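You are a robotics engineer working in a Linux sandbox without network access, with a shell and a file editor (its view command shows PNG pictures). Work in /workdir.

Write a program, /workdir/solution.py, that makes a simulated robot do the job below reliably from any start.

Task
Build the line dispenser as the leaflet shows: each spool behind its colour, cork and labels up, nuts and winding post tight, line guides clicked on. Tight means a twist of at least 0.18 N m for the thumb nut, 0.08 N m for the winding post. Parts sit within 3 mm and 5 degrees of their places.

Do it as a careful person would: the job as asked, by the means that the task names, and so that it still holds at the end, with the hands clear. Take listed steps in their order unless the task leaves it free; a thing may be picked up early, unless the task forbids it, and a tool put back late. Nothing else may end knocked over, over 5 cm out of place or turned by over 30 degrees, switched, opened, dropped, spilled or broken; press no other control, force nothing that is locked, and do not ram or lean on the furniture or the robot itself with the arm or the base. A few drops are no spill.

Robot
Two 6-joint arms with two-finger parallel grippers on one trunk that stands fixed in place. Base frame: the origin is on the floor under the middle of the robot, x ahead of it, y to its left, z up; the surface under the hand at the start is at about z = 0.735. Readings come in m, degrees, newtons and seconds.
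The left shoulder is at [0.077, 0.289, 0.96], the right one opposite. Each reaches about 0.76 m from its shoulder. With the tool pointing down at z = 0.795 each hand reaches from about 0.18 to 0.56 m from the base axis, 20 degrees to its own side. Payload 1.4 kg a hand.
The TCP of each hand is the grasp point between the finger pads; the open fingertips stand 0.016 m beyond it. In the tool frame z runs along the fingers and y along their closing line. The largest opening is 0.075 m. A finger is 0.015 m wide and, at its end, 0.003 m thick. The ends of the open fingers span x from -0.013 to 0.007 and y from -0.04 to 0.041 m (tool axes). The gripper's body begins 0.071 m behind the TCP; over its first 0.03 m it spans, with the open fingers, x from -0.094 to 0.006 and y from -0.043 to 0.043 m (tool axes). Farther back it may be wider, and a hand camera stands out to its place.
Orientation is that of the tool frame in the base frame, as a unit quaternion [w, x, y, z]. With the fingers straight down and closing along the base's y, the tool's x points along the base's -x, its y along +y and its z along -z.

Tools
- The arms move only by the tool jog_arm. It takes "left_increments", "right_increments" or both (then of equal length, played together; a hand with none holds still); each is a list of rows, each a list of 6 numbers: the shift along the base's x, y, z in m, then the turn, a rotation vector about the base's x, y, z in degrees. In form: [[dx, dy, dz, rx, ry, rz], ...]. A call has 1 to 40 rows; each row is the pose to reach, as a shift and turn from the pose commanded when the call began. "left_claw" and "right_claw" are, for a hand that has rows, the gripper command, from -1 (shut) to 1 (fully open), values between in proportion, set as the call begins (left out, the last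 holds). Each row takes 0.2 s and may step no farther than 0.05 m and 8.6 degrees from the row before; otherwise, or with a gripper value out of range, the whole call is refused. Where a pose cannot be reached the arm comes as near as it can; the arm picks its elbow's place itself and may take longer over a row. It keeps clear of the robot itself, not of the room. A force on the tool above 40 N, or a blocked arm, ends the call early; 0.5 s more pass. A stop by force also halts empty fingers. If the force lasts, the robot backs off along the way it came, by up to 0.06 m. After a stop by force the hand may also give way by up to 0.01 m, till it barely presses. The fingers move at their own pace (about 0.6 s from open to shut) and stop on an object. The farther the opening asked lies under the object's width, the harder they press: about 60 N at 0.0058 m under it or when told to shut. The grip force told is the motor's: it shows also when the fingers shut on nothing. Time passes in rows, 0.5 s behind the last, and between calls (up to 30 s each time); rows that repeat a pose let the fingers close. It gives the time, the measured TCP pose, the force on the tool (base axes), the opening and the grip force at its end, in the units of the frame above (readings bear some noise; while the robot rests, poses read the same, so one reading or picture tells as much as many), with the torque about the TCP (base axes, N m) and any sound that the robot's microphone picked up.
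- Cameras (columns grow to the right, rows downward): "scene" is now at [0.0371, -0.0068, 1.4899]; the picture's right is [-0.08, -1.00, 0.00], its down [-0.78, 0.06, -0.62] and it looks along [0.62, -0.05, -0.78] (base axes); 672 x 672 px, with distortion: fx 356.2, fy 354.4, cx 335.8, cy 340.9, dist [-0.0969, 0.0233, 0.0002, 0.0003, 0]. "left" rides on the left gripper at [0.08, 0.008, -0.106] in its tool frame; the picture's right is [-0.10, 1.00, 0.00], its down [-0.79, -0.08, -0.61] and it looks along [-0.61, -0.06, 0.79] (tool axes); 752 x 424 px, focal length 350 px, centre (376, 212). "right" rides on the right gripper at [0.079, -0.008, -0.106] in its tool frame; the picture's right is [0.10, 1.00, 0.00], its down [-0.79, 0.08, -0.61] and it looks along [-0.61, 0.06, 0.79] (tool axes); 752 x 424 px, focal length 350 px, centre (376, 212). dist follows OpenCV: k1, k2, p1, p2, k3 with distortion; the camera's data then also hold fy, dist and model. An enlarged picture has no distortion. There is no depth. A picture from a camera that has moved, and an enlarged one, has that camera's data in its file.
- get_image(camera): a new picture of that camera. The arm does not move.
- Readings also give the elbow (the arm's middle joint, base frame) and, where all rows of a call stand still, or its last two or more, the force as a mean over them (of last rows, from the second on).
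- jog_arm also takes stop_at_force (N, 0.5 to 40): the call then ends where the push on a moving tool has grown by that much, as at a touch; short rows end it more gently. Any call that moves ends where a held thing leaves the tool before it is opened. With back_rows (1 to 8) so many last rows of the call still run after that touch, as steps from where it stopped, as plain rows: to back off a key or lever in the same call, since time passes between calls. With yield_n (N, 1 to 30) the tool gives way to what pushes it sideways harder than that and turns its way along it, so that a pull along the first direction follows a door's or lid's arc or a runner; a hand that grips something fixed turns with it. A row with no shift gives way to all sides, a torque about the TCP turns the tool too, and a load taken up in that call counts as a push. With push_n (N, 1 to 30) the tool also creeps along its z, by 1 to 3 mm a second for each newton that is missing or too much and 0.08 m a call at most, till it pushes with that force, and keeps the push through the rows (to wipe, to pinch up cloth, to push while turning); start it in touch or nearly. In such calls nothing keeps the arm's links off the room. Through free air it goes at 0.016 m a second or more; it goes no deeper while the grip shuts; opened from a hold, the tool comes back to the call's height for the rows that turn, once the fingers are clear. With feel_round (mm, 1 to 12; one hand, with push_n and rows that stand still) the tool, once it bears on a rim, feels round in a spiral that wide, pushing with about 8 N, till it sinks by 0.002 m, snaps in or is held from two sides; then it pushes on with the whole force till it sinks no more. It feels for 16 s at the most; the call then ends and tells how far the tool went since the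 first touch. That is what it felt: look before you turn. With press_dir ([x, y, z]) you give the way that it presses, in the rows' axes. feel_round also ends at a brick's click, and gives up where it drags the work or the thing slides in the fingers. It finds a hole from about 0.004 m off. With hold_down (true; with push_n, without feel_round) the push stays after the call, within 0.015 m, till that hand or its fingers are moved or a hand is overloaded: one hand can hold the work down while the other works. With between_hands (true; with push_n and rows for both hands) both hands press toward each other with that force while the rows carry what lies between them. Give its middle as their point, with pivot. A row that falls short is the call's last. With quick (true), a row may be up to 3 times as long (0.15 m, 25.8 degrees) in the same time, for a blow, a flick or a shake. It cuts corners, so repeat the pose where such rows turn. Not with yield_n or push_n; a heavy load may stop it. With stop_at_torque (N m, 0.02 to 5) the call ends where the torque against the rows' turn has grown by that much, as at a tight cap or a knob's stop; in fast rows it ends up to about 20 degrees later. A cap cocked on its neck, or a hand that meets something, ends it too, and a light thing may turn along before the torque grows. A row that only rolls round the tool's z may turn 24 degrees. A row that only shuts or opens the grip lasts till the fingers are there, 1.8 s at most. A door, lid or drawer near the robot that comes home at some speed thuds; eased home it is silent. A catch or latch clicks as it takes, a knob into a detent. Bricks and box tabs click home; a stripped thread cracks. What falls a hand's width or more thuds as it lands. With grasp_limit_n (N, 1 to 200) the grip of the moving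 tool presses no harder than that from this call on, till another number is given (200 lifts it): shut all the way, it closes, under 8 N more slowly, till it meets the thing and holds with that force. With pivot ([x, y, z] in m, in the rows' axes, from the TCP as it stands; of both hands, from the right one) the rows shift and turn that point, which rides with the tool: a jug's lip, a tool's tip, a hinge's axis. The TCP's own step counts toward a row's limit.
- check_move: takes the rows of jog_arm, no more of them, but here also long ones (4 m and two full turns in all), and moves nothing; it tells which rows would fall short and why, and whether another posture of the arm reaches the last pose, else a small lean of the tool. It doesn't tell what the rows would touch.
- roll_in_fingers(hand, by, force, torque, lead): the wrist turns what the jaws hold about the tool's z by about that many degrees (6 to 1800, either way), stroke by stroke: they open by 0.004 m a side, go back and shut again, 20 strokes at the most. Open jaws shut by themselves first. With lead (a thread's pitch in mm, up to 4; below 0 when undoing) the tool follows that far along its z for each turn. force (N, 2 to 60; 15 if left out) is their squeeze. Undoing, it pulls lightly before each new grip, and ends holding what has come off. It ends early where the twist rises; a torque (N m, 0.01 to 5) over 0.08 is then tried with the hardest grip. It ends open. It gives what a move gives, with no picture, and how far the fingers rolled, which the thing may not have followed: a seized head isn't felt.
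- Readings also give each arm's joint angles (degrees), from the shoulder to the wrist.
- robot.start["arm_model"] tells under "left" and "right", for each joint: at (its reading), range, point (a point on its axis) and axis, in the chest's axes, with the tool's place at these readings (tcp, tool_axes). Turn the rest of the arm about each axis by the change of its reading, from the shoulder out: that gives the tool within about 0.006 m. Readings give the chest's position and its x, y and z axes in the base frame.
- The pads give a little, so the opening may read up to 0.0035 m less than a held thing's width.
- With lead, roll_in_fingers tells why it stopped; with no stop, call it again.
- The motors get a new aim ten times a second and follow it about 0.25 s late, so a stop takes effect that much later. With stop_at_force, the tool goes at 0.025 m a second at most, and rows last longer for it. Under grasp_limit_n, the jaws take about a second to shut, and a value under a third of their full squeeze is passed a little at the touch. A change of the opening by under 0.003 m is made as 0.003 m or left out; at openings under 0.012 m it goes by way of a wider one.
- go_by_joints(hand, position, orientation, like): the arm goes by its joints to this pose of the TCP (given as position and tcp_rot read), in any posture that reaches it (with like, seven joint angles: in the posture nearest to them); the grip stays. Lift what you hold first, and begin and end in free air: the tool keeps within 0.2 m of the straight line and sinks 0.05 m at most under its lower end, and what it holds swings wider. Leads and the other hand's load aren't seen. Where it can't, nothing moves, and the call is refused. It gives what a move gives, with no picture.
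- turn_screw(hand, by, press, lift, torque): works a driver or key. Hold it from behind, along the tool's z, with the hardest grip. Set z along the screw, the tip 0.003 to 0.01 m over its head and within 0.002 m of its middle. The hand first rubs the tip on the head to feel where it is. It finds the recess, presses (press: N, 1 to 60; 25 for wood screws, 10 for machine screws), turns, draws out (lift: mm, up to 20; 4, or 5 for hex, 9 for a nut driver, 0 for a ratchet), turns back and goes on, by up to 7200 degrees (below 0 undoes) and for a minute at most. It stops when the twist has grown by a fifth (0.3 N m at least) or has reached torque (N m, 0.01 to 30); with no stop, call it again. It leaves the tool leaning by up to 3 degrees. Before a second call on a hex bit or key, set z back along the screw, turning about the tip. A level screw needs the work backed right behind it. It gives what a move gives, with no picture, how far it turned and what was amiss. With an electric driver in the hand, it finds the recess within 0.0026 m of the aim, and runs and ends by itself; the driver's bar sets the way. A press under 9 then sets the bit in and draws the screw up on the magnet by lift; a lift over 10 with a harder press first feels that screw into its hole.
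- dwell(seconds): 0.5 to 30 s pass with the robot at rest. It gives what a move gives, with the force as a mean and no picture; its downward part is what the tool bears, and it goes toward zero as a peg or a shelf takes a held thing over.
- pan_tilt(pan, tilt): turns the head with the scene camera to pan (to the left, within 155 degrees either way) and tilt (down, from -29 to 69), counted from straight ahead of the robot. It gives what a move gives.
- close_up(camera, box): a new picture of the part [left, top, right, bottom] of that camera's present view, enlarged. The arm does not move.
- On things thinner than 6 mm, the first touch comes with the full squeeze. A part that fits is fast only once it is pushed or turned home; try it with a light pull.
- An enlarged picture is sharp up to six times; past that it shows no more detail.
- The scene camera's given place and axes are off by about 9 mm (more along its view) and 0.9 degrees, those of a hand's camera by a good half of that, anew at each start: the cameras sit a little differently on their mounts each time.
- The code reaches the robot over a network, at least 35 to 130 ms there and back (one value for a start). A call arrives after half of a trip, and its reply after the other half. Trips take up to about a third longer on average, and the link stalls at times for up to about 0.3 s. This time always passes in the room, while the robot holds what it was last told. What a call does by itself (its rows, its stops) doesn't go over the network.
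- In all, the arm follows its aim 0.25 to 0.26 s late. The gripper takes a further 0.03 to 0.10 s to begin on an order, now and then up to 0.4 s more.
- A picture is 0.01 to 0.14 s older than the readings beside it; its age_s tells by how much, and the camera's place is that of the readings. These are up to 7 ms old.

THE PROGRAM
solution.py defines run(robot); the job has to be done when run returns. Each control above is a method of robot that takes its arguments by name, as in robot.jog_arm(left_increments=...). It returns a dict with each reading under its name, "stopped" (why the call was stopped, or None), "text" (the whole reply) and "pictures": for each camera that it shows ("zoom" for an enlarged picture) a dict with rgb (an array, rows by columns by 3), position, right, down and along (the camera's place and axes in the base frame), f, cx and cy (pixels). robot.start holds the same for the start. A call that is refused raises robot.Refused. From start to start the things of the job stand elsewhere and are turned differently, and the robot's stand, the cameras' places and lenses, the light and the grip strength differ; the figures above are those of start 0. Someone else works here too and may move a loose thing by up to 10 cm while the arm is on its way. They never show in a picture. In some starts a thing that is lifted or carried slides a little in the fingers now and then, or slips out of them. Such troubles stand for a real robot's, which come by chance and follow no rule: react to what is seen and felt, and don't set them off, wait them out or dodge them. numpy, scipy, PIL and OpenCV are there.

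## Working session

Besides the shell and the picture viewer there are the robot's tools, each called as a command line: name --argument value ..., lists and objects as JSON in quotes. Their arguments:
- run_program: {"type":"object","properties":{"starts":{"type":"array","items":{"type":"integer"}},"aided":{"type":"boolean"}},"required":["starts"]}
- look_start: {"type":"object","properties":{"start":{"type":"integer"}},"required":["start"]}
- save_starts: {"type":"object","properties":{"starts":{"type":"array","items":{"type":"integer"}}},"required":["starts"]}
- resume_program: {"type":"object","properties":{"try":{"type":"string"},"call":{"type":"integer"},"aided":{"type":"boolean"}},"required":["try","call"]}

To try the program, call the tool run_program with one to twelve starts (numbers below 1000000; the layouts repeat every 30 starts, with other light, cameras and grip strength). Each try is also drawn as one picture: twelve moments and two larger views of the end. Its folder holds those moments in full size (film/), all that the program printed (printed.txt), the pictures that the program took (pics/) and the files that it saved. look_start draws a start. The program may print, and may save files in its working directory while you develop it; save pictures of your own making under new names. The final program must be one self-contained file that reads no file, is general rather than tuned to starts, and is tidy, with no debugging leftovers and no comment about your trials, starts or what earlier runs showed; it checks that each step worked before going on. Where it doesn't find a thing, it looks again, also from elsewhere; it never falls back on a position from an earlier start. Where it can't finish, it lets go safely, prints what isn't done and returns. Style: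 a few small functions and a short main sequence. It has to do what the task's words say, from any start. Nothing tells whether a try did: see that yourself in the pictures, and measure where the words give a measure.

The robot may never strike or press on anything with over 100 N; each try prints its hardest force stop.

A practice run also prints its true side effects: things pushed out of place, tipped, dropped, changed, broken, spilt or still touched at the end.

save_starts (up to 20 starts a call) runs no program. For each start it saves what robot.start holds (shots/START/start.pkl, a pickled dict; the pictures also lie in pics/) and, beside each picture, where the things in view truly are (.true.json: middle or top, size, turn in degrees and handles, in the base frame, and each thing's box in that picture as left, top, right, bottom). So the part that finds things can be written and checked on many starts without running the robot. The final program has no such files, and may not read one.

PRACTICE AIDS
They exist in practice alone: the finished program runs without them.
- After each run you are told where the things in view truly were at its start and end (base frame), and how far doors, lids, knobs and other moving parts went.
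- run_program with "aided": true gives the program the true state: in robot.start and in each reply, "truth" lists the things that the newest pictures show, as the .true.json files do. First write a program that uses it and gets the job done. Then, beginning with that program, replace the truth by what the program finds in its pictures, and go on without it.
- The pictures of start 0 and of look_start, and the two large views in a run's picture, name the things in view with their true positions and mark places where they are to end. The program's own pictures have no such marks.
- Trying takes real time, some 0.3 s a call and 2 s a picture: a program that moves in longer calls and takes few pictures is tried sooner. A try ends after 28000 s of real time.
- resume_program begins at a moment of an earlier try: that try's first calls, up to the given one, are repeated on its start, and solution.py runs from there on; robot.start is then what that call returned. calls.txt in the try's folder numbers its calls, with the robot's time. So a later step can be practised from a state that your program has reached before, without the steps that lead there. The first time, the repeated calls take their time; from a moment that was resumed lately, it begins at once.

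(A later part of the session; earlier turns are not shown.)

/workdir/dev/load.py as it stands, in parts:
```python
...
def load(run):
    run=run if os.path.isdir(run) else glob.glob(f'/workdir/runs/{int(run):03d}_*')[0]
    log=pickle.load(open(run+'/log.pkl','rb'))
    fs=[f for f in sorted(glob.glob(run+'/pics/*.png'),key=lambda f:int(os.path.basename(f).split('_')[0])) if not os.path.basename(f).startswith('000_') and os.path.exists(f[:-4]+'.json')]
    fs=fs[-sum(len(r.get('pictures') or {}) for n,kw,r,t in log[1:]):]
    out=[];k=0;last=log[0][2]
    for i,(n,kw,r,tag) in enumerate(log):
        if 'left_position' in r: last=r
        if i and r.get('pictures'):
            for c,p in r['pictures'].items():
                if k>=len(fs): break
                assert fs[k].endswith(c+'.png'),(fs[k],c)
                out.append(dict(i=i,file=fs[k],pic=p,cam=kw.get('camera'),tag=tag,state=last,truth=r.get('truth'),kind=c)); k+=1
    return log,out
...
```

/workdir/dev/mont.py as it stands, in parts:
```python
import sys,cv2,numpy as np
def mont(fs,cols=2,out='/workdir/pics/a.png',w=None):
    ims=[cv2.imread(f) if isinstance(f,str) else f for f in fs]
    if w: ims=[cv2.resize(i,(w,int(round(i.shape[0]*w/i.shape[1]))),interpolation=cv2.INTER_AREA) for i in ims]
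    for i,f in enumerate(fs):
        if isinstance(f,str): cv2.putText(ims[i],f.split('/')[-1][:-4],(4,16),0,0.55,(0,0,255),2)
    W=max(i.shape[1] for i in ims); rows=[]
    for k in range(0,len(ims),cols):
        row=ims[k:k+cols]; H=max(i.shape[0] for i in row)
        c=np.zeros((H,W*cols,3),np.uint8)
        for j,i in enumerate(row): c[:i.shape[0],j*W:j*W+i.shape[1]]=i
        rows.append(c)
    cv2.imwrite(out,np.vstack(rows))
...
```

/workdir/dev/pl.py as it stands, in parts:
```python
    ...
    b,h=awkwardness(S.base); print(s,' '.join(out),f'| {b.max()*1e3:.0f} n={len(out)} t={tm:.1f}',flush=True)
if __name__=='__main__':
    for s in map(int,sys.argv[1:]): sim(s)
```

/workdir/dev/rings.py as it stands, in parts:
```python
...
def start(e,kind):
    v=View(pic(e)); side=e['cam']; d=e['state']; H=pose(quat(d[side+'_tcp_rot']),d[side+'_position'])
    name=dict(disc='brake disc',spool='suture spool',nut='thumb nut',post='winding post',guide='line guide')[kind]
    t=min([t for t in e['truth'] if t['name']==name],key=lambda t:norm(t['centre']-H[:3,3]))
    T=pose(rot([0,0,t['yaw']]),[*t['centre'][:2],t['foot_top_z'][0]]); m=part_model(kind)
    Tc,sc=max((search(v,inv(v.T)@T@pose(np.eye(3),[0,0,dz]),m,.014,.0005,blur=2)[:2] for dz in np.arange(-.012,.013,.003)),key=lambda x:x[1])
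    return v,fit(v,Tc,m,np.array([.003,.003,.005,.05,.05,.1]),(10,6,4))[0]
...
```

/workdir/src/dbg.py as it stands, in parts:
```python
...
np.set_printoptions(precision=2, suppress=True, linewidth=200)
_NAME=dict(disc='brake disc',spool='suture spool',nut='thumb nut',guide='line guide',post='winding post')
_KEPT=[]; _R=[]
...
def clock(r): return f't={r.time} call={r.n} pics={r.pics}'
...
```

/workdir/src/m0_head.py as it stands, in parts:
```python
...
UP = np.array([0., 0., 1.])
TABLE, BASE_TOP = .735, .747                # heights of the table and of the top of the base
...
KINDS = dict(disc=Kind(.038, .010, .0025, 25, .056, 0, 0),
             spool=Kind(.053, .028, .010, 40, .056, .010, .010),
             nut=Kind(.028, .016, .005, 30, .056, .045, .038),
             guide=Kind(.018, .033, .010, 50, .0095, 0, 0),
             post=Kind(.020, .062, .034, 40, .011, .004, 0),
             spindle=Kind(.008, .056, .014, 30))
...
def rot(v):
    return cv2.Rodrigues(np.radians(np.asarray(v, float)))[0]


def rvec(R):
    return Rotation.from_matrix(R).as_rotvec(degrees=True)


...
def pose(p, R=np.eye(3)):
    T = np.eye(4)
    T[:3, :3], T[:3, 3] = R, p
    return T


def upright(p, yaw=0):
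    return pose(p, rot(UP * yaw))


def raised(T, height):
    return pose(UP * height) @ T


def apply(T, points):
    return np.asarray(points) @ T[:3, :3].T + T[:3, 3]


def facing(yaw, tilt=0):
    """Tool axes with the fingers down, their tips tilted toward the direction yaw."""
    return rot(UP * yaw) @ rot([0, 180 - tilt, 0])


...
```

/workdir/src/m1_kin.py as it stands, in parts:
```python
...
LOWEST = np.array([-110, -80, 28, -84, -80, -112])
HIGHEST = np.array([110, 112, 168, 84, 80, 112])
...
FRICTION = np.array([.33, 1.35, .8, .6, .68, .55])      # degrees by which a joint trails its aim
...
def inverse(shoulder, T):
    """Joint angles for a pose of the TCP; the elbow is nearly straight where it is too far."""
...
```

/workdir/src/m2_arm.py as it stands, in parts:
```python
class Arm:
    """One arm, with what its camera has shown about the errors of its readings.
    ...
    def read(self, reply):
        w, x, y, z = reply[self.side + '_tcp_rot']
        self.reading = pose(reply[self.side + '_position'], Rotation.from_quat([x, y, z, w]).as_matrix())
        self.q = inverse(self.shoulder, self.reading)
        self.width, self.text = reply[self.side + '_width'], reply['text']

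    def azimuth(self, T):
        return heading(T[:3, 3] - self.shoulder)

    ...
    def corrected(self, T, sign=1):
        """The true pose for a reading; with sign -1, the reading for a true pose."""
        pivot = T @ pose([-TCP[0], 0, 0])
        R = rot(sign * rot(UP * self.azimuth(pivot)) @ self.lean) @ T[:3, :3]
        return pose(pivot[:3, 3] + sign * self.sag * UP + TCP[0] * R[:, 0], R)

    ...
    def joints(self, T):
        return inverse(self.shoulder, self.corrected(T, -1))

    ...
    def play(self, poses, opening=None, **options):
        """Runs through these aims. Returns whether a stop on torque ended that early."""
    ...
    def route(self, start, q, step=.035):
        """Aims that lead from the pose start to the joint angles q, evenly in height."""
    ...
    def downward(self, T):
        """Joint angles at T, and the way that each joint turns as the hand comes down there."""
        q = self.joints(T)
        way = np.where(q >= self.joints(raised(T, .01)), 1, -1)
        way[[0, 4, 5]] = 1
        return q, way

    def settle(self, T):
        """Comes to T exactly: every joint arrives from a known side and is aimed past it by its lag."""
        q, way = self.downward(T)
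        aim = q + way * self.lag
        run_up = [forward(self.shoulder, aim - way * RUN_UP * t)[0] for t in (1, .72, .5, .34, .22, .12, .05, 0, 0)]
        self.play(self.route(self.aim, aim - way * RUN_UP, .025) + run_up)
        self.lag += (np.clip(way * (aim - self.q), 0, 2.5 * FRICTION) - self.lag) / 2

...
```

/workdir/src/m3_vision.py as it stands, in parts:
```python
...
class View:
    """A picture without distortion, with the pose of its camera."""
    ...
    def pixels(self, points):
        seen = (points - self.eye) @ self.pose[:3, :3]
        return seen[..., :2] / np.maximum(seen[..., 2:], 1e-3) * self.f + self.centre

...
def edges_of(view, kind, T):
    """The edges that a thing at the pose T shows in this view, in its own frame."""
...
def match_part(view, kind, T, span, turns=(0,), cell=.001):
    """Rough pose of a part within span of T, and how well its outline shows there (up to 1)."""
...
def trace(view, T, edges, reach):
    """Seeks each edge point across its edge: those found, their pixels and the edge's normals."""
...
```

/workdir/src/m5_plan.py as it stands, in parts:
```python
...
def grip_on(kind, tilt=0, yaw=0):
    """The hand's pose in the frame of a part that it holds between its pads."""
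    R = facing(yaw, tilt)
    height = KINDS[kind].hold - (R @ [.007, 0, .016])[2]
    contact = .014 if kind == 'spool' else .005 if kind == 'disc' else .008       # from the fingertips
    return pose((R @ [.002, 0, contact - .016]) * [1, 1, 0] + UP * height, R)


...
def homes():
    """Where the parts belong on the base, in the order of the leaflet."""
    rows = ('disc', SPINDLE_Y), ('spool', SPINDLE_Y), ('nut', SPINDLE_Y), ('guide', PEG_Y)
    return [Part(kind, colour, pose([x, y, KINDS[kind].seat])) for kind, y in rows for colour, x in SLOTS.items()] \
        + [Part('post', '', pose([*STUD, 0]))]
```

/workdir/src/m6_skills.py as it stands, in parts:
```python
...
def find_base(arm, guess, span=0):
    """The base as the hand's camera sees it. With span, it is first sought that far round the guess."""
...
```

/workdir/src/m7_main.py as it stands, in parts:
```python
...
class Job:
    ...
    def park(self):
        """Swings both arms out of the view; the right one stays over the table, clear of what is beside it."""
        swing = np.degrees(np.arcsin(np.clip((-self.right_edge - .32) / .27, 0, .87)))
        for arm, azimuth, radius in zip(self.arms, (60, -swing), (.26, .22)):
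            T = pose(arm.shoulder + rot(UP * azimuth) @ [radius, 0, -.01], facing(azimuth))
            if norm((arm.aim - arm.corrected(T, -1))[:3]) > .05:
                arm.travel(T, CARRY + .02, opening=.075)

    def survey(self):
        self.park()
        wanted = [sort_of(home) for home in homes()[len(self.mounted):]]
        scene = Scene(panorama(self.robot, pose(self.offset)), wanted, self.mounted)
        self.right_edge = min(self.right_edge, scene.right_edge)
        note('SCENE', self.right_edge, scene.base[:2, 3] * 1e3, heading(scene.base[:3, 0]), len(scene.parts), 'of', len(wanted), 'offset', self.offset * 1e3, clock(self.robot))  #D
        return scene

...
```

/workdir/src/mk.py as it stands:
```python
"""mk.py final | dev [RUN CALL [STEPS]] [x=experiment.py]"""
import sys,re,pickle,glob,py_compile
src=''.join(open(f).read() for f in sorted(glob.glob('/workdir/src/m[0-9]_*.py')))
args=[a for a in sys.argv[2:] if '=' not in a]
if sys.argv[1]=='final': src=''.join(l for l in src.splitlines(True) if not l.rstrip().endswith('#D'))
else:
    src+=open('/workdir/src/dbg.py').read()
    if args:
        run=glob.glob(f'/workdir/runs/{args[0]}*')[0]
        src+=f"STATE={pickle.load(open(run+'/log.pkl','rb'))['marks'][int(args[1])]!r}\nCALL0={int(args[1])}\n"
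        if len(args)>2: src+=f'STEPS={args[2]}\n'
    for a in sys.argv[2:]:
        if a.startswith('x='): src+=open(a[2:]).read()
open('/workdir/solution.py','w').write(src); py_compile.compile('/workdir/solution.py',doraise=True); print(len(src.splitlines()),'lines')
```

```bash
cd /workdir/runs; cat > /workdir/dev/lg.py <<'E'
import pickle,numpy as np,glob,sys
np.set_printoptions(precision=2,suppress=True,linewidth=200)
exec(''.join(l for f in sorted(glob.glob('/workdir/src/m[0-9]_*.py')) for l in open(f) if not l.rstrip().endswith('#D')))
def load(run): return pickle.load(open(glob.glob(f'/workdir/runs/{run}*')[0]+'/log.pkl','rb'))
def reading(res,side):
    w,x,y,z=res[side+'_tcp_rot']; return pose(res[side+'_position'],Rotation.from_quat([x,y,z,w]).as_matrix())
def arm_of(L,mark,i):
    a=Arm.__new__(Arm); a.__dict__.update(pickle.loads(L['marks'][mark])['arms'][i]); return a
E
python - <<'E'
exec(open('/workdir/dev/lg.py').read())
L=load('028_start2'); a=arm_of(L,395,0); print(a.lag, a.lean,a.sag)
a.lean[:2]=.3,-1.95; a.sag=.0018
base=upright([.3663,.1503,BASE_TOP],177.6); home=homes()[6]
az=a.azimuth(base@home.pose)
T=upright(apply(base,home.pose[:3,3])+UP*.001,az+100)@grip_on('nut')
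print(T[:3,3],a.downward(T)); q=a.joints(T)
for n,name,kw,res,p in L['log']:
    if 398<=n<=432 and name=='jog_arm': print(n,list(kw)[:1],np.array(res['left_position'])*1e3,inverse(a.shoulder,reading(res,'left'))-q,res['left_wrist_force'],res['left_width'])
E
```

```text
[0.28 1.51 0.07 0.83 0.33 0.22] [ 0.5  -0.72  0.  ] 0.00107087802440331
[0.46 0.12 0.81] (array([-18.95,  45.38,  81.76,  54.82,   0.3 , -94.38]), array([ 1,  1,  1, -1,  1,  1]))
399 ['left_claw'] [446.5 120.9 872.7] [ -5.51   4.27 -23.44  17.89   1.01  95.46] [-5.8, 2.6, -1.0] 0.0628
401 [] [448.4 116.4 835.7] [-0.04 -3.03 -1.8   5.73  0.82  1.92] [5.1, -2.0, -0.2] 0.0628
402 [] [456.6 118.  804.3] [ 0.11 -1.3   2.55 -2.73 -0.2   0.24] [-0.1, -1.1, 2.3] 0.0628
404 ['grasp_limit_n'] [456.5 118.1 804. ] [ 0.19 -1.17  2.44 -2.61 -0.01  0.32] [-1.0, 0.2, 4.4] 0.0269
405 ['stop_at_torque'] [454.2 121.9 802.9] [-11.23   0.12   0.38  -0.24  -0.39 185.11] [1.9, -2.0, 5.9] 0.0265
406 [] [454.3 122.3 803.3] [-11.27  -0.04   0.61  -0.18  -0.63 186.51] [2.1, -0.9, 1.9] 0.0265
407 ['left_claw'] [453.9 122.4 803.4] [-11.28   0.02   0.48  -0.1   -0.61 185.57] [3.0, -1.4, 0.2] 0.0616
408 [] [450.8 124.5 816.1] [-11.27  -1.23  -0.36   2.75  -0.66 185.58] [-0.4, 1.0, -2.0] 0.0616
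409 [] [445.9 123.1 824.9] [ 0.24 -2.57 -0.21  3.37 -0.36  7.77] [4.9, -1.7, -0.1] 0.0616
410 [] [454.1 118.3 801.3] [ 0.18 -0.28  1.54 -1.4   0.15  0.56] [-0.5, 0.3, 1.3] 0.0616
411 [] [454.6 117.8 802. ] [ 0.11 -0.21  1.22 -1.05  0.09  0.08] [-0.3, -0.5, 2.4] 0.0616
412 [] [452.7 118.  798.8] [ 0.01  0.27  1.14 -0.85 -0.03  0.14] [0.1, -0.6, 2.3] 0.0616
413 [] [451.6 118.2 798.6] [-0.    0.26  1.23 -0.76 -0.    0.47] [-0.3, -0.6, 0.6] 0.0616
414 ['grasp_limit_n'] [455.7 117.3 798.5] [ 0.13  0.15  1.45 -2.    0.18  0.52] [0.8, -0.1, 2.5] 0.0511
415 ['stop_at_torque'] [455.  122.1 798.3] [-11.24   1.39  -0.73   0.4   -0.6  185.36] [3.6, -2.4, 5.5] 0.0511
416 [] [455.4 122.6 798.8] [-11.22   1.24  -0.55   0.41  -0.79 186.39] [2.3, -1.3, 0.5] 0.0511
417 ['left_claw'] [454.2 123.4 798.3] [-11.23   1.16  -0.26   0.3   -0.83 185.87] [2.6, -1.1, -0.2] 0.0749
418 [] [451.9 125.  810.3] [-11.21  -0.32  -0.52   2.29  -0.85 185.89] [1.2, 0.6, -1.6] 0.0749
419 [] [445.6 123.5 819.5] [ 0.12 -1.54 -0.74  3.58 -0.76  7.8 ] [4.4, -2.3, -0.1] 0.0749
420 [] [453.1 116.7 802.3] [-0.11 -0.38  1.44 -1.02  0.04 -0.14] [-0.2, -1.1, 2.2] 0.0749
421 [] [453.  117.7 800.1] [ 0.03  0.13  1.09 -0.85  0.09  0.58] [-1.8, -0.8, 2.4] 0.0749
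422 [] [452.8 117.8 799.7] [ 0.07  0.1   1.25 -0.93  0.19  0.14] [0.1, 0.2, 1.6] 0.0749
423 [] [452.5 118.3 799.9] [ 0.05 -0.06  1.46 -1.1  -0.01  0.59] [-0.2, -0.8, 1.7] 0.0749
424 ['grasp_limit_n'] [455.2 117.2 799.9] [ 0.16 -0.1   1.58 -1.91  0.34  0.55] [-1.3, -0.1, 2.5] 0.0269
425 ['stop_at_torque'] [454.8 122.6 799.8] [-11.36   1.36  -0.95   0.92  -1.04 185.73] [1.3, -0.9, 7.0] 0.0273
426 [] [455.3 123.5 800.5] [-11.39   1.25  -0.84   0.94  -1.46 186.21] [2.3, -1.3, 2.1] 0.0273
427 ['left_claw'] [448.2 128.5 802.8] [-11.37   0.89  -0.58   2.78  -1.67 185.63] [0.6, -0.6, 2.1] 0.062
428 [] [444.5 131.2 814.1] [-11.37  -0.46  -0.83   5.09  -1.82 185.62] [-0.5, 1.1, -2.1] 0.0624
429 [] [440.5 119.8 822. ] [-0.45 -1.92 -0.57  4.93 -0.46  4.53] [5.0, -2.0, -0.9] 0.0624
430 [] [452.5 117.3 799.2] [-0.14  0.02  1.46 -1.15 -0.15 -0.08] [0.7, -0.6, 2.2] 0.0624
431 [] [452.7 117.6 799.2] [ 0.01  0.11  1.35 -1.09  0.09  0.23] [0.2, -1.1, 1.5] 0.0624
432 [] [452.5 117.8 798.8] [-0.03  0.24  1.19 -0.88 -0.03  0.11] [0.3, -0.6, 1.4] 0.0624
```

```bash
cd /workdir/runs; ls 028_start2/pics | sed -n '215,226p'; cat > /workdir/dev/kv.py <<'E'
"""kv.py RUN call... : guess (red) and fit (green) drawn on the pictures"""
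exec(open('/workdir/dev/lg.py').read())
def picture(run,k):
    d=glob.glob(f'/workdir/runs/{run}*')[0]
    fs=sorted(glob.glob(d+'/pics/*.png'),key=lambda f:int(f.split('/')[-1].split('_')[0]))
    fs=[f for f in fs if int(f.split('/')[-1].split('_')[0])>0]
    return fs[k['pic']-1]
def view_of(run,k):
    v=View.__new__(View); v.pose=k['pose']; v.eye=v.pose[:3,3]; v.f=k['f']; v.centre=k['centre']
    v.rgb=cv2.imread(picture(run,k))[...,::-1].astype(np.float32); return v
def overlay(v,items):
    im=np.ascontiguousarray(v.rgb[...,::-1].astype(np.uint8))
    for kind,T,c in items:
        for e in edges_of(v,kind,T):
            for p in v.pixels(apply(T,e.points)): cv2.circle(im,tuple(np.int32(np.round(p*16))),12,c,-1,cv2.LINE_AA,4)
    return im
def sheet(ims,cols=2,w=640):
    ims=[cv2.resize(i,(w,int(w*i.shape[0]/i.shape[1])),interpolation=cv2.INTER_AREA) for i in ims]
    h=max(i.shape[0] for i in ims); ims=[np.vstack([i,np.zeros((h-i.shape[0],w,3),np.uint8)]) for i in ims]
    ims+=[ims[0]*0]*(-len(ims)%cols)
    cv2.imwrite('/workdir/pics/a.png',np.vstack([np.hstack(ims[i:i+cols]) for i in range(0,len(ims),cols)]))
if __name__=='__main__':
    run=sys.argv[1]; L=load(run); ims=[]
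    o=dict(a.split('=') for a in sys.argv[2:] if '=' in a)
    for a in sys.argv[2:]:
        if '=' in a: continue
        lo,hi=map(int,(a+'-'+a).split('-')[:2])
        for k in L['kept']:
            if lo<=k['call']<=hi and o.get('kind',k['kind'])==k['kind']:
                v=view_of(run,k); im=overlay(v,[(k['kind'],k['guess'],(0,0,255)),(k['kind'],k['T'],(0,255,0))])
                cv2.putText(im,f"{k['call']} {k['kind']} {k['n']}",(5,25),0,.8,(0,255,255),2); ims.append(im)
    sheet(ims,int(o.get('cols',2)),int(o.get('w',640))); print(len(ims))
E
python /workdir/dev/kv.py 028_start2 308-332
```

```text
338_zoom.json
338_zoom.png
340_zoom.json
340_zoom.png
341_zoom.json
341_zoom.png
347_zoom.json
347_zoom.png
348_zoom.json
348_zoom.png
351_right.json
351_right.png
5
```

View /workdir/pics/a.png

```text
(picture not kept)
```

```bash
cd /workdir/runs; python - <<'E'
exec(open('/workdir/dev/lg.py').read())
L=load('028_start2'); 
for m in (305,315,323,333): a=arm_of(L,m,1); print(m,a.lag, a.lean,a.sag, (a.aim-a.reading)[:3,3])
for n,name,kw,res,p in L['log']:
    if 300<=n<=346 and name!='close_up': 
        T=reading(res,'right'); print(n,name,res['time'],list(kw)[:1],T[:3,3]*1e3,T[:3,2],res['right_joint angles'],res['right_wrist_force'],p.get('right',{}).get('age_s'))
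for k in L['kept']:
    if 308<=k['call']<=345:
        t=min([t for t in k['truth'] if t['name']=='thumb nut'],key=lambda t:norm(np.array(t['centre'])-k['T'][:3,3])); print(k['call'],k['T'][:3,3]*1e3,t['centre'])
E
```

```text
305 [0.33 1.35 0.8  0.6  0.68 0.55] [-1.17 -3.86  0.  ] -0.0025936960269976606 [ 0.   -0.    0.02]
315 [0.46 1.96 0.4  1.05 0.82 0.28] [-1.17 -3.86  0.  ] 0.013875951404094478 [ 0.   -0.    0.02]
323 [0.46 1.96 0.4  1.05 0.82 0.28] [-1.17 -3.86  0.  ] 0.013875951404094478 [-0.   -0.    0.01]
333 [0.36 1.42 0.2  0.66 0.7  0.14] [-1.17 -3.86  0.  ] -0.0013376242980305264 [0.   0.   0.02]
302 jog_arm 488.8 ['right_claw'] [ 551.1 -204.6  852.6] [-0.05  0.01 -1.  ] [5.7, 69.0, 0.0, 26.3, 87.3, 89.0, 80.8] [-5.8, -0.1, -0.4] None
303 jog_arm 489.6 [] [ 550.5 -204.1  842.3] [-0.07  0.01 -1.  ] [5.7, 71.3, 0.0, 24.1, 88.4, 89.0, 82.1] [5.9, 0.0, -0.2] None
304 jog_arm 490.7 ['right_claw'] [ 550.4 -204.2  841.3] [-0.07  0.01 -1.  ] [5.7, 70.8, 0.0, 25.4, 87.7, 89.0, 82.4] [5.2, 1.1, 0.3] None
305 jog_arm 492.1 [] [ 539.9 -204.3  835.5] [-0.11  0.01 -0.99] [5.8, 69.2, 0.0, 30.3, 87.0, 89.0, 84.0] [-1.7, -0.5, -0.5] None
306 jog_arm 495.6 ['right_claw'] [ 251.5 -405.9  945.7] [-0.07  0.05 -1.  ] [-29.7, 2.9, 0.0, 110.5, 71.3, 89.6, 2.3] [1.3, -0.2, -0.9] None
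309 jog_arm 505.5 ['right_claw'] [ 554.  -189.9  855.3] [-0.02  0.01 -1.  ] [7.2, 66.4, 0.0, 30.8, 84.1, 88.9, 86.0] [-5.5, -0.2, 0.7] NoneTraceback (most recent call last):
  File "<stdin>", line 6, in <module>
  File "<string>", line 6, in reading
KeyError: 'right_tcp_rot'
```

```bash
cd /workdir/runs; python - <<'E'
exec(open('/workdir/dev/lg.py').read())
L=load('028_start2'); 
for n,name,kw,res,p in L['log']:
    if 309<=n<=346 and name=='jog_arm': 
        T=reading(res,'right'); print(n,name,res['time'],list(kw)[:1],T[:3,3]*1e3,T[:3,2],res['right_joint angles'],res['right_wrist_force'])
    if 309<=n<=346 and name=='get_image': print('   ',n,{k:v for k,v in p['right'].items() if k in('position','age_s')},(inv(T)@np.r_[p['right']['position'],1])[:3]*1e3)
for k in L['kept']:
    if 308<=k['call']<=345:
        t=min([t for t in k['truth'] if t['name']=='thumb nut'],key=lambda t:norm(np.array(t['centre'])-k['T'][:3,3])); print(k['call'],k['T'][:3,3]*1e3,t['centre'])
E
sed -n 1,14p 028_start2/printed.txt
```

```text
309 jog_arm 505.5 ['right_claw'] [ 554.  -189.9  855.3] [-0.02  0.01 -1.  ] [7.2, 66.4, 0.0, 30.8, 84.1, 88.9, 86.0] [-5.5, -0.2, 0.7]
    310 {'position': array([ 0.54, -0.11,  0.96]), 'age_s': 0.025} [  79.85   -5.83 -107.8 ]
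311 jog_arm 508.7 [] [ 530.  -199.7  770.1] [-0.09  0.01 -1.  ] [6.3, 64.9, 0.0, 53.7, 66.7, 88.6, 86.3] [-5.7, -2.5, 4.6]
    312 {'position': array([ 0.52, -0.12,  0.88]), 'age_s': 0.021} [  79.74   -7.42 -105.37]
313 jog_arm 509.9 [] [ 530.1 -199.4  770.6] [-0.1   0.01 -1.  ] [6.3, 64.9, 0.0, 53.5, 67.0, 88.5, 87.2] [-3.0, 0.0, 2.5]
314 jog_arm 511.4 ['right_claw'] [ 529.2 -198.1  771.6] [-0.1   0.03 -0.99] [6.3, 64.7, 0.0, 53.7, 67.3, 88.0, 87.9] [-1.2, -0.8, 1.4]
315 jog_arm 513.4 [] [ 529.3 -197.8  828. ] [-0.11  0.03 -0.99] [6.3, 61.6, 0.0, 46.9, 77.7, 87.8, 89.3] [-1.4, -0.2, -1.8]
316 jog_arm 516.6 ['right_claw'] [ 260.2 -406.7  933. ] [-0.04  0.05 -1.  ] [-29.5, 4.1, 0.0, 111.8, 67.6, 88.6, 2.6] [3.3, -1.4, 1.4]
319 jog_arm 526.6 ['right_claw'] [ 547.3 -190.1  821.8] [-0.1   0.01 -0.99] [7.2, 74.0, 0.0, 23.8, 88.1, 88.5, 86.4] [4.6, 0.2, -0.1]
    320 {'position': array([ 0.54, -0.11,  0.93]), 'age_s': 0.027} [  79.33   -7.73 -104.06]
321 jog_arm 527.9 [] [ 545.1 -189.9  814. ] [-0.13  0.01 -0.99] [7.2, 75.3, 0.0, 22.9, 88.8, 88.5, 87.3] [4.1, -0.1, -0.2]
322 jog_arm 528.9 ['right_claw'] [ 545.3 -189.8  814. ] [-0.12  0.01 -0.99] [7.2, 73.6, 0.0, 26.4, 86.8, 88.5, 87.9] [-1.1, -0.4, -0.3]
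323 jog_arm 530.3 [] [ 540.6 -189.9  817.3] [-0.14  0.01 -0.99] [7.3, 72.3, 0.0, 28.3, 87.2, 88.5, 89.4] [0.9, 0.2, 0.2]
324 jog_arm 534.0 ['right_claw'] [ 251.5 -403.9  930.3] [-0.06  0.05 -1.  ] [-29.6, 3.4, 0.0, 113.5, 67.7, 89.1, 2.3] [1.8, 0.4, -1.5]
327 jog_arm 543.7 ['right_claw'] [ 550.4 -192.1  833.2] [-0.08  0.02 -1.  ] [6.9, 70.9, 0.0, 27.1, 86.2, 88.6, 85.8] [-4.7, -0.2, -1.0]
    328 {'position': array([ 0.54, -0.12,  0.94]), 'age_s': 0.025} [  79.54   -7.01 -103.76]
329 jog_arm 547.0 [] [ 520.5 -189.   767.9] [-0.09  0.   -1.  ] [7.9, 62.8, 0.0, 58.2, 64.4, 89.1, 87.4] [-7.5, -0.9, 0.0]
    330 {'position': array([ 0.51, -0.11,  0.88]), 'age_s': 0.041} [  79.74   -7.25 -105.73]
331 jog_arm 548.0 [] [ 521. -189.  768.] [-0.09  0.   -1.  ] [7.9, 62.6, 0.0, 58.4, 64.3, 89.0, 88.5] [0.4, 0.4, 0.0]
332 jog_arm 549.0 ['right_claw'] [ 521.1 -189.   768.1] [-0.09  0.   -1.  ] [7.9, 62.6, 0.0, 58.5, 64.3, 89.0, 88.7] [1.7, -0.6, 1.5]
333 jog_arm 551.2 [] [ 519.9 -189.1  840.2] [-0.11  0.   -0.99] [7.9, 58.0, 0.0, 50.5, 77.4, 89.0, 90.2] [-0.1, -0.2, -1.9]
334 jog_arm 554.5 ['right_claw'] [ 257.6 -408.5  949.9] [-0.05  0.03 -1.  ] [-29.5, 3.0, 0.0, 109.1, 71.3, 89.6, 2.5] [2.3, 0.1, 1.5]
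337 jog_arm 563.9 ['right_claw'] [ 535.7 -216.2  853.5] [ 0.22  0.17 -0.96] [9.0, 47.8, 0.0, 65.1, 52.9, 82.4, -18.1] [-6.8, -0.7, 0.1]
    338 {'position': array([ 0.45, -0.28,  0.93]), 'age_s': 0.046} [  78.92   -8.39 -105.35]
339 jog_arm 567.5 [] [ 569.1 -200.   774.6] [ 0.24  0.18 -0.95] [10.1, 61.5, 0.0, 58.1, 45.0, 82.2, -18.3] [1.0, -0.7, 0.9]
    340 {'position': array([ 0.48, -0.26,  0.85]), 'age_s': 0.028} [  79.18   -7.8  -105.49]
341 jog_arm 570.7 [] [ 564.7 -198.4  778.6] [ 0.23  0.18 -0.96] [10.4, 60.4, 0.0, 59.2, 45.3, 82.2, -18.2] [1.3, -0.4, 1.2]
    342 {'position': array([ 0.48, -0.26,  0.86]), 'age_s': 0.017} [  79.49   -7.98 -105.36]
343 jog_arm 574.0 [] [ 559.2 -199.6  775.5] [ 0.22  0.18 -0.96] [10.4, 59.7, 0.0, 61.1, 44.6, 82.1, -18.2] [-1.4, -0.8, 1.3]
    344 {'position': array([ 0.47, -0.26,  0.85]), 'age_s': 0.04} [  79.05   -7.68 -105.59]
345 jog_arm 575.6 [] [ 560.4 -199.   759.1] [ 0.22  0.18 -0.96] [10.4, 61.7, 0.0, 61.2, 42.6, 82.1, -18.2] [-0.4, -0.4, 1.5]
346 jog_arm 576.6 [] [ 561.3 -198.7  757.9] [ 0.22  0.18 -0.96] [10.4, 61.8, 0.0, 61.2, 42.3, 82.1, -18.2] [0.6, -1.0, 2.2]
310 [ 537.55 -199.62  718.53] [0.552, -0.197, 0.747]
312 [ 530.78 -208.08  735.08] [0.555, -0.196, 0.747]
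320 [ 526.62 -187.59  751.19] [0.554, -0.196, 0.747]
328 [ 526.38 -191.18  750.21] [0.554, -0.196, 0.747]
330 [ 518.06 -188.54  737.19] [0.557, -0.196, 0.747]
338 [ 570.68 -197.55  726.17] [0.565, -0.199, 0.747]
340 [ 567.49 -195.82  737.67] [0.565, -0.199, 0.747]
342 [ 565.36 -197.75  736.5 ] [0.565, -0.199, 0.747]
344 [ 565.76 -197.84  735.25] [0.565, -0.199, 0.747]
---- mark 1
SCENE -0.44 [465. 141.] -176.0 13 of 13 offset [0. 0. 0.] t=5.7 call=5 pics=2
MOVE get_ready left
cal left [ -4.26  -4.62 -13.86   0.15  -0.27   0.26] [0.12 0.09 0.03 0.34 0.17 0.2 ]
base 226 [465.48 148.76] -175.67 lean [ 0.22 -1.43] sag 3.27
base 225 [465.39 148.7 ] -175.67 lean [ 0.2  -1.43] sag 3.32
---- mark 15
SCENE -0.44 [468. 147.] -176.0 13 of 13 offset [0.2  3.85 0.  ] t=25.1 call=19 pics=9
MOVE get_ready right
cal right [-2.98  0.13 -3.31  0.01 -0.3  -0.24] [0.38 0.18 0.39 0.23 0.16 0.16]
base 103 [474.17 122.34] 179.37 lean [-1.17 -3.52] sag -1.5
base 104 [475.   123.18] 179.57 lean [-1.17 -3.86] sag -2.59
---- mark 29
SCENE -0.45 [471. 135.] -176.0 13 of 13 offset [ 3.7  -8.06  0.  ] t=42.5 call=32 pics=16
```

```bash
cd /workdir/runs; python - <<'E'
exec(open('/workdir/dev/lg.py').read())
L=load('028_start2'); 
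pics={n:p for n,name,kw,res,p in L['log'] if p}
for k in L['kept']:
    if k['call'] in(310,312,320,328,330,338,340,344):
        print(k['call'],[(t['name'][:10],t['centre'],t.get('box')) for t in k['truth']][:1], list(k['truth'][0]))
        break
E
```

```text
310 [('dispenser ', [0.367, 0.153, 0.769], None)] ['name', 'centre', 'size', 'yaw', 'tilt', 'foot_top_z']
```

```bash
cd /workdir/runs; cat > /workdir/dev/pnp.py <<'E'
exec(open('/workdir/dev/kv.py').read().split("if __name__")[0])
KIND={'brake disc':'disc','suture spool':'spool','thumb nut':'nut','line guide':'guide','winding post':'post'}
def true_parts(k):
    return [(KIND[t['name']],upright(np.array(t['centre'])-UP*KINDS[KIND[t['name']]].height/2,t['yaw'])) for t in k['truth'] if t['name'] in KIND]
def true_camera(v,parts,guess):
    """world correction C such that things at C@T match the picture"""
    C=guess
    for reach in (14,10,6,4,3,2):
        found=[]
        for kind,T in parts:
            e=edges_of(v,kind,C@T)[0]; p,px,n=trace(v,C@T,e,reach); found.append((apply(T,p),px,n))
        P,px,N=map(np.concatenate,zip(*found)); c=P.mean(0)
        def M(x): return pose(c+x[:3]/1e3)@pose(0,rot(x[3:]))@pose(-c)
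        r=least_squares(lambda x:np.r_[np.sum((v.pixels(apply(C@M(x),P))-px)*N,1),x/[10,10,10,3,3,3]],np.zeros(6),loss='cauchy',f_scale=reach/4)
        C=C@M(r.x)
    return C,np.mean(abs(r.fun)<1)
E
python - <<'E'
exec(open('/workdir/dev/pnp.py').read())
L=load('028_start2'); ims=[]
for k in L['kept']:
    if k['call'] in(310,312,320,328,330,338,340,344):
        v=view_of('028_start2',k); parts=[(a,T) for a,T in true_parts(k) if norm(T[:2,3]-[.53,-.17])<.1]
        best=None
        for dx in np.arange(-.04,.021,.01):
          for dy in (-.01,0,.01):
            C,s=true_camera(v,parts,pose([dx,dy,0]))
            n=sum(match_part(v,a,C@T,0)[0] for a,T in parts)
            if best is None or n>best[0]: best=n,C
        n,C=best; cam=inv(C)@v.pose
        print(k['call'],round(n,2),'true cam - believed',(cam-v.pose)[:3,3]*1e3,rvec(inv(C)[:3,:3]))
        ims.append(overlay(v,[(a,C@T,(0,255,0)) for a,T in parts]))
sheet(ims,3,500)
E
```

```text
310 2.04 true cam - believed [-0.19 -0.36 20.12] [ 0.49 -2.56  3.01]
312 1.3 true cam - believed [-9.39 -9.7  -3.24] [ 3.6  -1.67  2.36]
320 2.06 true cam - believed [13.32  5.22 16.63] [ 0.21 -5.65  2.56]
328 2.1 true cam - believed [ 8.42  2.64 13.09] [ 0.52 -4.66  2.71]
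330 1.44 true cam - believed [-4.    1.09  2.36] [-0.63  0.34  2.03]
338 3.44 true cam - believed [ 1.95 -4.63  7.83] [-0.05 -0.01  2.74]
340 2.76 true cam - believed [ 3.73 -5.48 -0.94] [0.02 0.14 2.87]
344 2.82 true cam - believed [ 3.49 -5.43  3.12] [0.04 0.06 2.86]
```

View /workdir/pics/a.png

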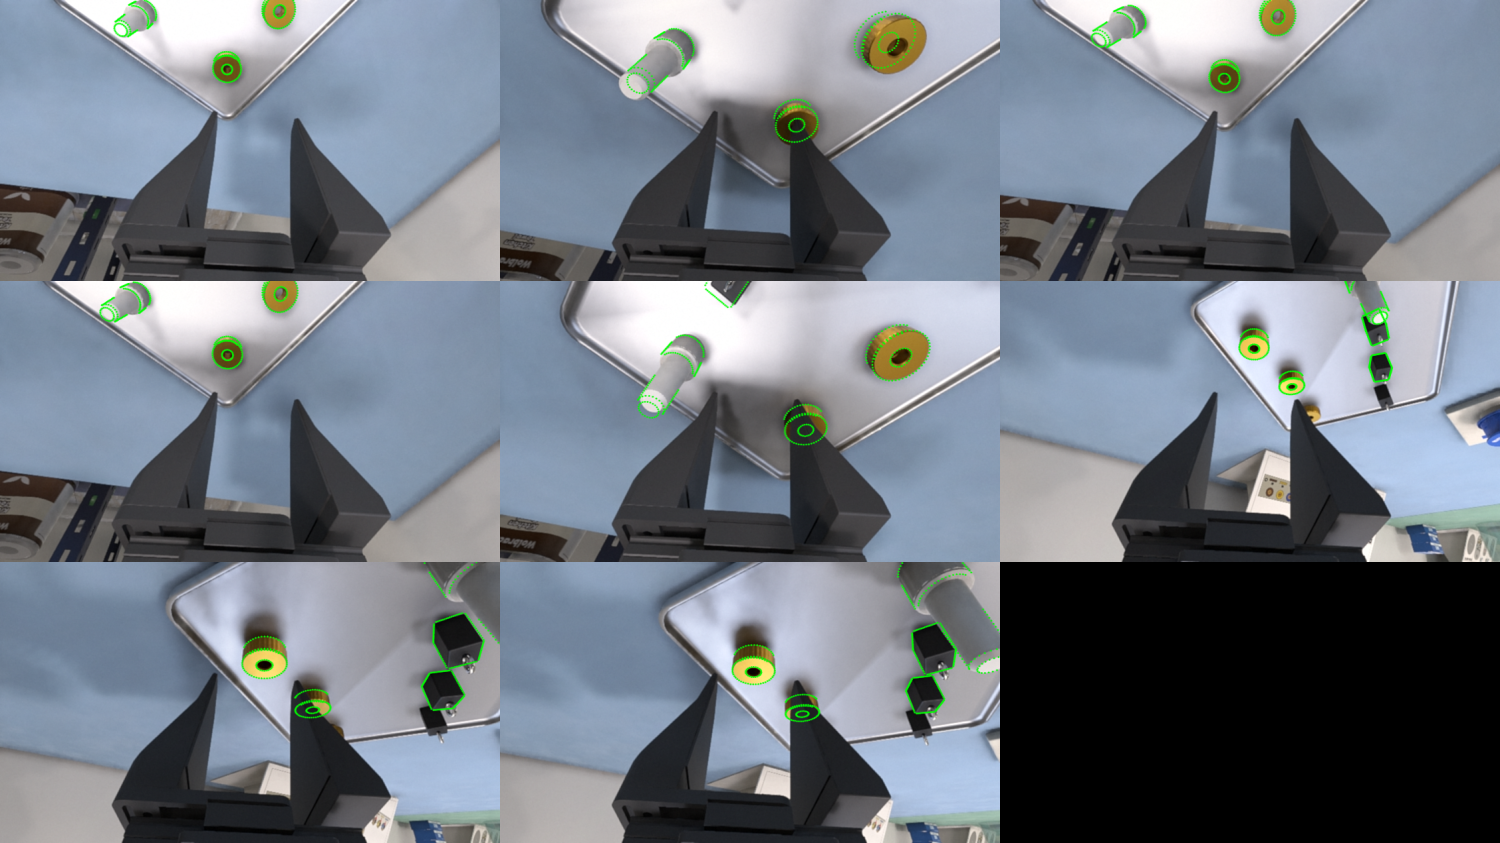

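```bash
cd /workdir/runs; python - <<'E'
exec(open('/workdir/dev/pnp.py').read())
import pickle
S=pickle.load(open(glob.glob('/workdir/shots/*/start.pkl')[0],'rb'))
for j in S['arm_model']['right']['joints'] if 'joints' in S['arm_model']['right'] else S['arm_model']['right'].items(): print(j)
L=load('028_start2'); a=arm_of(L,305,1)
P={n:p for n,name,kw,res,p in L['log'] if p}
for k in L['kept']:
    if k['call'] in(310,320,328,338,340,344):
        v=view_of('028_start2',k); parts=[(a_,T) for a_,T in true_parts(k) if norm(T[:2,3]-[.53,-.17])<.1]
        best=None
        for dx in np.arange(-.04,.021,.01):
          for dy in (-.01,0,.01):
            C,s=true_camera(v,parts,pose([dx,dy,0]))
            n=sum(match_part(v,a_,C@T,0)[0] for a_,T in parts)
            if best is None or n>best[0]: best=n,C
        n,C=best; cam=inv(C)@v.pose
        raw=View(dict(P[k['call']]['right'],rgb=np.zeros((1,1,3)))).pose
        read=raw@inv(a.camera.pose); true=cam@inv(a.camera.pose)@inv(a.camera_error)
        print(k['call'],inverse(a.shoulder,read),inverse(a.shoulder,true)-inverse(a.shoulder,read),(true-read)[:3,3]*1e3,read[:3,3]*1e3)
E
```

```text
('at', [18.02, 15.72, 0.0, 91.48, 72.46, 90.7, 17.64])
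('range', [[-148.0, 173.0], [-88.0, 118.0], [0.0, 0.0], [2.0, 175.0], [-88.0, 88.0], [2.0, 178.0], [-118.0, 118.0]])
('point', [[0.06, -0.3, -0.0409], [0.079, -0.2938, 0.0], [0.079, -0.2938, 0.0], [0.147, -0.2717, 0.2541], [0.3865, -0.1938, 0.239], [0.4245, -0.1814, 0.1652], [0.3872, -0.194, 0.1297]])
('axis', [[0.0, 0.0, 1.0], [-0.3094, 0.9509, 0.0], [0.0, 0.0, 0.0], [-0.3094, 0.9509, 0.0], [-0.3094, 0.9509, 0.0], [-0.9509, -0.3094, -0.0059], [0.0094, -0.0098, -0.9999]])
('slides', [False, False, False, False, False, False, False])
('tcp', [0.3445, -0.1956, -0.0017])
('tool_axes', [[-0.9999, -0.0067, -0.0094], [-0.0066, 0.9999, -0.0099], [0.0094, -0.0098, -0.9999]])Traceback (most recent call last):
  File "<stdin>", line 18, in <module>
AttributeError: 'dict' object has no attribute 'pose'
```

```bash
cd /workdir/runs; sed -i "s/^def arm_of.*/def arm_of(L,mark,i):\n    a=Arm.__new__(Arm); a.__dict__.update(pickle.loads(L['marks'][mark])['arms'][i]); c=View.__new__(View); c.__dict__.update(a.camera); a.camera=c; return a\ndef _old():/" /workdir/dev/lg.py; python - <<'E'
exec(open('/workdir/dev/pnp.py').read())
L=load('028_start2'); a=arm_of(L,305,1)
P={n:p for n,name,kw,res,p in L['log'] if p}
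for k in L['kept']:
    if k['call'] in(310,320,328,338,340,344):
        v=view_of('028_start2',k); parts=[(a_,T) for a_,T in true_parts(k) if norm(T[:2,3]-[.53,-.17])<.1]
        best=None
        for dx in np.arange(-.04,.021,.01):
          for dy in (-.01,0,.01):
            C,s=true_camera(v,parts,pose([dx,dy,0]))
            n=sum(match_part(v,a_,C@T,0)[0] for a_,T in parts)
            if best is None or n>best[0]: best=n,C
        n,C=best; cam=inv(C)@v.pose
        raw=View(dict(P[k['call']]['right'],rgb=np.zeros((1,1,3)))).pose
        read=raw@inv(a.camera.pose); true=cam@inv(a.camera.pose)@inv(a.camera_error)
        print(k['call'],inverse(a.shoulder,read),inverse(a.shoulder,true)-inverse(a.shoulder,read),(true-read)[:3,3]*1e3,read[:3,3]*1e3)
E
```

```text
310 [ 7.35 66.63 29.88 84.38 -1.1  86.38] [  0.43  -8.28  11.98 -10.16   0.81  -2.58] [ 8.4   2.46 17.53] [ 555.9  -188.56  857.23]
320 [ 7.23 74.24 23.7  88.48 -1.48 86.51] [ 0.9  -5.56  3.16 -7.09  1.68 -1.57] [27.45  6.82 31.76] [ 545.71 -189.78  820.02]
328 [ 6.99 71.76 25.99 87.04 -1.49 86.16] [ 0.65 -7.27  7.66 -8.94  1.16 -2.  ] [20.87  5.   27.5 ] [ 549.12 -191.49  831.02]
338 [  8.97  47.88  65.11  52.83  -7.55 -18.22] [ 0.27 -4.34  7.08 -6.32  0.26 -2.66] [-0.2  -0.44  4.02] [ 536.05 -216.57  853.07]
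340 [ 10.12  61.44  58.16  44.88  -7.79 -18.29] [ 0.11 -4.12  7.52 -6.79  0.02 -2.92] [ 1.14 -0.97  3.91] [ 569.07 -200.12  774.31]
344 [ 10.32  59.76  61.14  44.55  -7.9  -18.25] [ 0.13 -4.1   7.37 -6.75  0.06 -2.89] [ 0.96 -0.96  3.95] [ 559.22 -199.72  775.25]
```

```bash
cd /workdir/src; cat > x1.py <<'E'
def experiment(job):
    scene=job.survey(); base=scene.base
    def probe(arm,r,z,tilt,roll):
        nonlocal base
        az=arm.azimuth(scene.base)
        T=pose(np.r_[(arm.shoulder+rot(UP*az)@[r,0,0])[:2],z],facing(az,tilt)@rot(UP*roll))
        lean,sag=arm.lean,arm.sag
        try:
            arm.play(arm.route(arm.aim,np.clip(inverse(arm.shoulder,T),LOWEST-12,HIGHEST+3.5))[:])
            arm.play([arm.aim])
            print('P',r,z,tilt,roll,arm.q,end=' '); find_base(arm,scene.base,.07)
        except Miss as e: print(e)
        arm.lean,arm.sag=lean,sag
    L,R=job.arms
    for a in [(.36,.86,0,0),(.40,.88,0,0),(.42,.88,0,0),(.43,.89,0,0),(.435,.895,0,0),(.36,.93,0,0),(.36,.95,0,0),(.36,.965,0,0),(.36,.86,0,0),(.42,.86,0,90),(.46,.86,0,90),(.48,.86,0,90),(.42,.86,0,-90),(.46,.86,0,-90),(.48,.86,0,-90),(.36,.86,0,0)]: probe(L,*a)
    def lagtest():
        T=raised(L.corrected(L.aim),-.01); L.lag=FRICTION.copy(); L.settle(T); print('settle err',L.joints(T)-L.q,clock(job.robot))
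    lagtest()
    real=L.aim; L.aim=pose([.006,-.005,.012])@real@pose(0,rot([2,3,0]))
    lagtest()
    w=Rotation.from_matrix(L.aim[:3,:3]).as_quat()
    r=job.robot.go_by_joints(hand='left',position=L.aim[:3,3].tolist(),orientation=[w[3],*w[:3]]); L.read(r); print(r['text'][:600],(L.reading-L.aim)[:3,3]*1e3,clock(job.robot))
    lagtest(); lagtest()
    job.park()
    for a in [(.45,.86,10,0),(.50,.86,10,0),(.52,.86,10,0),(.535,.86,10,0),(.545,.86,10,0),(.45,.86,0,90),(.48,.86,0,90),(.495,.86,0,90),(.45,.86,0,-90),(.48,.86,0,-90),(.495,.86,0,-90),(.52,.86,10,-90),(.55,.86,10,-90),(.565,.86,10,-90),(.45,.86,10,0)]: probe(R,*a)
E
python mk.py dev 028_start2 29 x=x1.py
```

```text
1347 lines
```

resume_program --try "028_start2" --call 29 --aided true

```text
start 2: the program ran to its end; ended at 151 s after 102 calls; force stops 0; side effects: none; picture: runs/029_start2/film.png
truly, at the start (base frame, m): dispenser base middle [0.465, 0.144, 0.769], turned -178.0 degrees; brake disc middle [0.554, 0.426, 0.74], turned -81.0 degrees; suture spool middle [0.576, 0.32, 0.749], turned -113.0 degrees; brake disc middle [0.686, 0.123, 0.74], turned 43.0 degrees; suture spool middle [0.656, 0.376, 0.749], turned -85.0 degrees; brake disc middle [0.409, 0.259, 0.74], turned 73.0 degrees; suture spool middle [0.473, 0.36, 0.749], turned -48.0 degrees; thumb nut middle [0.61, -0.069, 0.747], turned -25.0 degrees; line guide middle [0.529, -0.032, 0.755], turned -107.0 degrees; thumb nut middle [0.581, -0.133, 0.747], turned -25.0 degrees; line guide middle [0.507, -0.079, 0.755], turned -127.0 degrees; thumb nut middle [0.552, -0.197, 0.747], turned -25.0 degrees; line guide middle [0.485, -0.127, 0.755], turned -110.0 degrees; winding post middle [0.469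, -0.175, 0.77], turned -25.0 degrees
truly, at the end (base frame, m): dispenser base middle [0.465, 0.144, 0.769], turned -178.0 degrees; brake disc middle [0.554, 0.426, 0.74], turned -81.0 degrees; suture spool middle [0.576, 0.32, 0.749], turned -113.0 degrees; brake disc middle [0.686, 0.123, 0.74], turned 43.0 degrees; suture spool middle [0.656, 0.376, 0.749], turned -85.0 degrees; brake disc middle [0.409, 0.259, 0.74], turned 73.0 degrees; suture spool middle [0.473, 0.36, 0.749], turned -48.0 degrees; thumb nut middle [0.61, -0.069, 0.747], turned -25.0 degrees; line guide middle [0.529, -0.032, 0.755], turned -107.0 degrees; thumb nut middle [0.581, -0.133, 0.747], turned -25.0 degrees; line guide middle [0.507, -0.079, 0.755], turned -127.0 degrees; thumb nut middle [0.552, -0.197, 0.747], turned -25.0 degrees; line guide middle [0.485, -0.127, 0.755], turned -110.0 degrees; winding post middle [0.469, -0.175, 0.77], turned -25.0 degrees; fittings tray middle [0.534, -0.117, 0.74], turned -115.0 degrees
15]
left_wrist_force: [-3.4, 1.9, 0.6]
left_wrist_torque: [0.03, -0.08, 0.06]
left_width: 0.0749
left_grip_force: 0.1
left_joint angles: [21.0, 39.7, 0.0, 85.9, 58.3, 87.5, -1.0]
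left_elbow: [0.2362, 0.2319, 1.163]
right_position: [0.2573, -0.4029, 0.9537]
right_tcp_rot: [-0.031, 0.24, 0.97, 0.014]
right_wrist_force: [1.8, 0.1, 0.5]
right_wrist_torque: [-0.06, 0.01, -0.03]
right_width: 0.0749
right_grip_force: 0.0
right_joint angles: [-28.0, 2.8, 0.0, 108.6, 72.5, 89.3, -0.3]
right_elbow: [0.0889, -0.315 [ 4.88 -1.41  2.36] t=98.6 call=83 pics=18
settle err [-0.1  -0.04 -0.23  0.23 -0.07  0.06] t=101.2 call=84 pics=18
settle err [ 0.1   0.13 -0.4   0.23  0.04  0.13] t=103.8 call=85 pics=18
P 0.45 0.86 10 0 [46.5  43.   70.31 56.84 -0.57 -0.56] base 205 [472.84 127.57] 179.32 lean [-1.55 -3.44] sag 1.31
P 0.5 0.86 10 0 [46.63 58.97 41.11 68.69 -0.58 -0.47] base 229 [471.95 131.25] 179.11 lean [-1.45 -3.3 ] sag 2.19
P 0.52 0.86 10 0 [46.68 67.37 24.63 75.89 -0.58 -0.45] base 232 [472.29 133.11] 179.17 lean [-1.45 -3.31] sag 2.05
P 0.535 0.86 10 0 [46.68 67.98 23.7  76.59 -0.6  -0.41] base 231 [472.39 133.24] 179.13 lean [-1.44 -3.27] sag 1.95
P 0.545 0.86 10 0 [46.64 68.02 23.7  76.54 -0.61 -0.45] base 230 [473.03 133.1 ] 179.14 lean [-1.46 -3.31] sag 1.86
P 0.45 0.86 0 90 [41.28 45.94 69.92 65.73 -0.33 83.73] base 197 [474.4 128.7] 178.99 lean [-1.25 -3.45] sag -1.95
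P 0.48 0.86 0 90 [41.52 51.49 56.61 71.14 -0.26 84.33] base 179 [473.3  131.22] 179.12 lean [-1.34 -3.57] sag -0.7
P 0.495 0.86 0 90 [41.51 56.9  46.32 76.01 -0.26 84.33] base 212 [473.59 131.51] 178.87 lean [-1.32 -2.65] sag 3.59
P 0.45 0.86 0 -90 [ 51.71  46.13  69.52  65.87  -0.28 -83.99] base 164 [471.61 126.3 ] 178.99 lean [-0.77 -2.35] sag 0.83
P 0.48 0.86 0 -90 [ 51.68  52.18  55.34  71.96  -0.27 -84.26] base 175 [471.21 126.29] 178.91 lean [-0.77 -2.38] sag 1.38
P 0.495 0.86 0 -90 [ 51.66  57.76  44.65  76.85  -0.34 -84.4 ] base 177 [471.01 126.53] 178.81 lean [-0.71 -2.35] sag 0.75
P 0.52 0.86 10 -90 [ 51.66  54.32  55.52  61.85   0.19 -84.43] base 192 [470.97 127.78] 178.82 lean [-1.17 -2.23] sag 1.24
P 0.55 0.86 10 -90 [ 51.61  64.42  31.09  71.96   0.25 -84.57] base 196 [470.95 128.28] 178.72 lean [-1.13 -2.37] sag 1.85
P 0.565 0.86 10 -90 [ 51.61  69.34  23.7   75.86   0.29 -84.77] base 196 [471.73 129.39] 178.68 lean [-1.09 -2.26] sag 0.77
P 0.45 0.86 10 0 [46.84 45.78 69.29 56.6   0.06 -0.69] base 193 [473.98 127.8 ] 178.5 lean [-1.81 -2.26] sag 5.45
END t=150.4 call=131 pics=33
```

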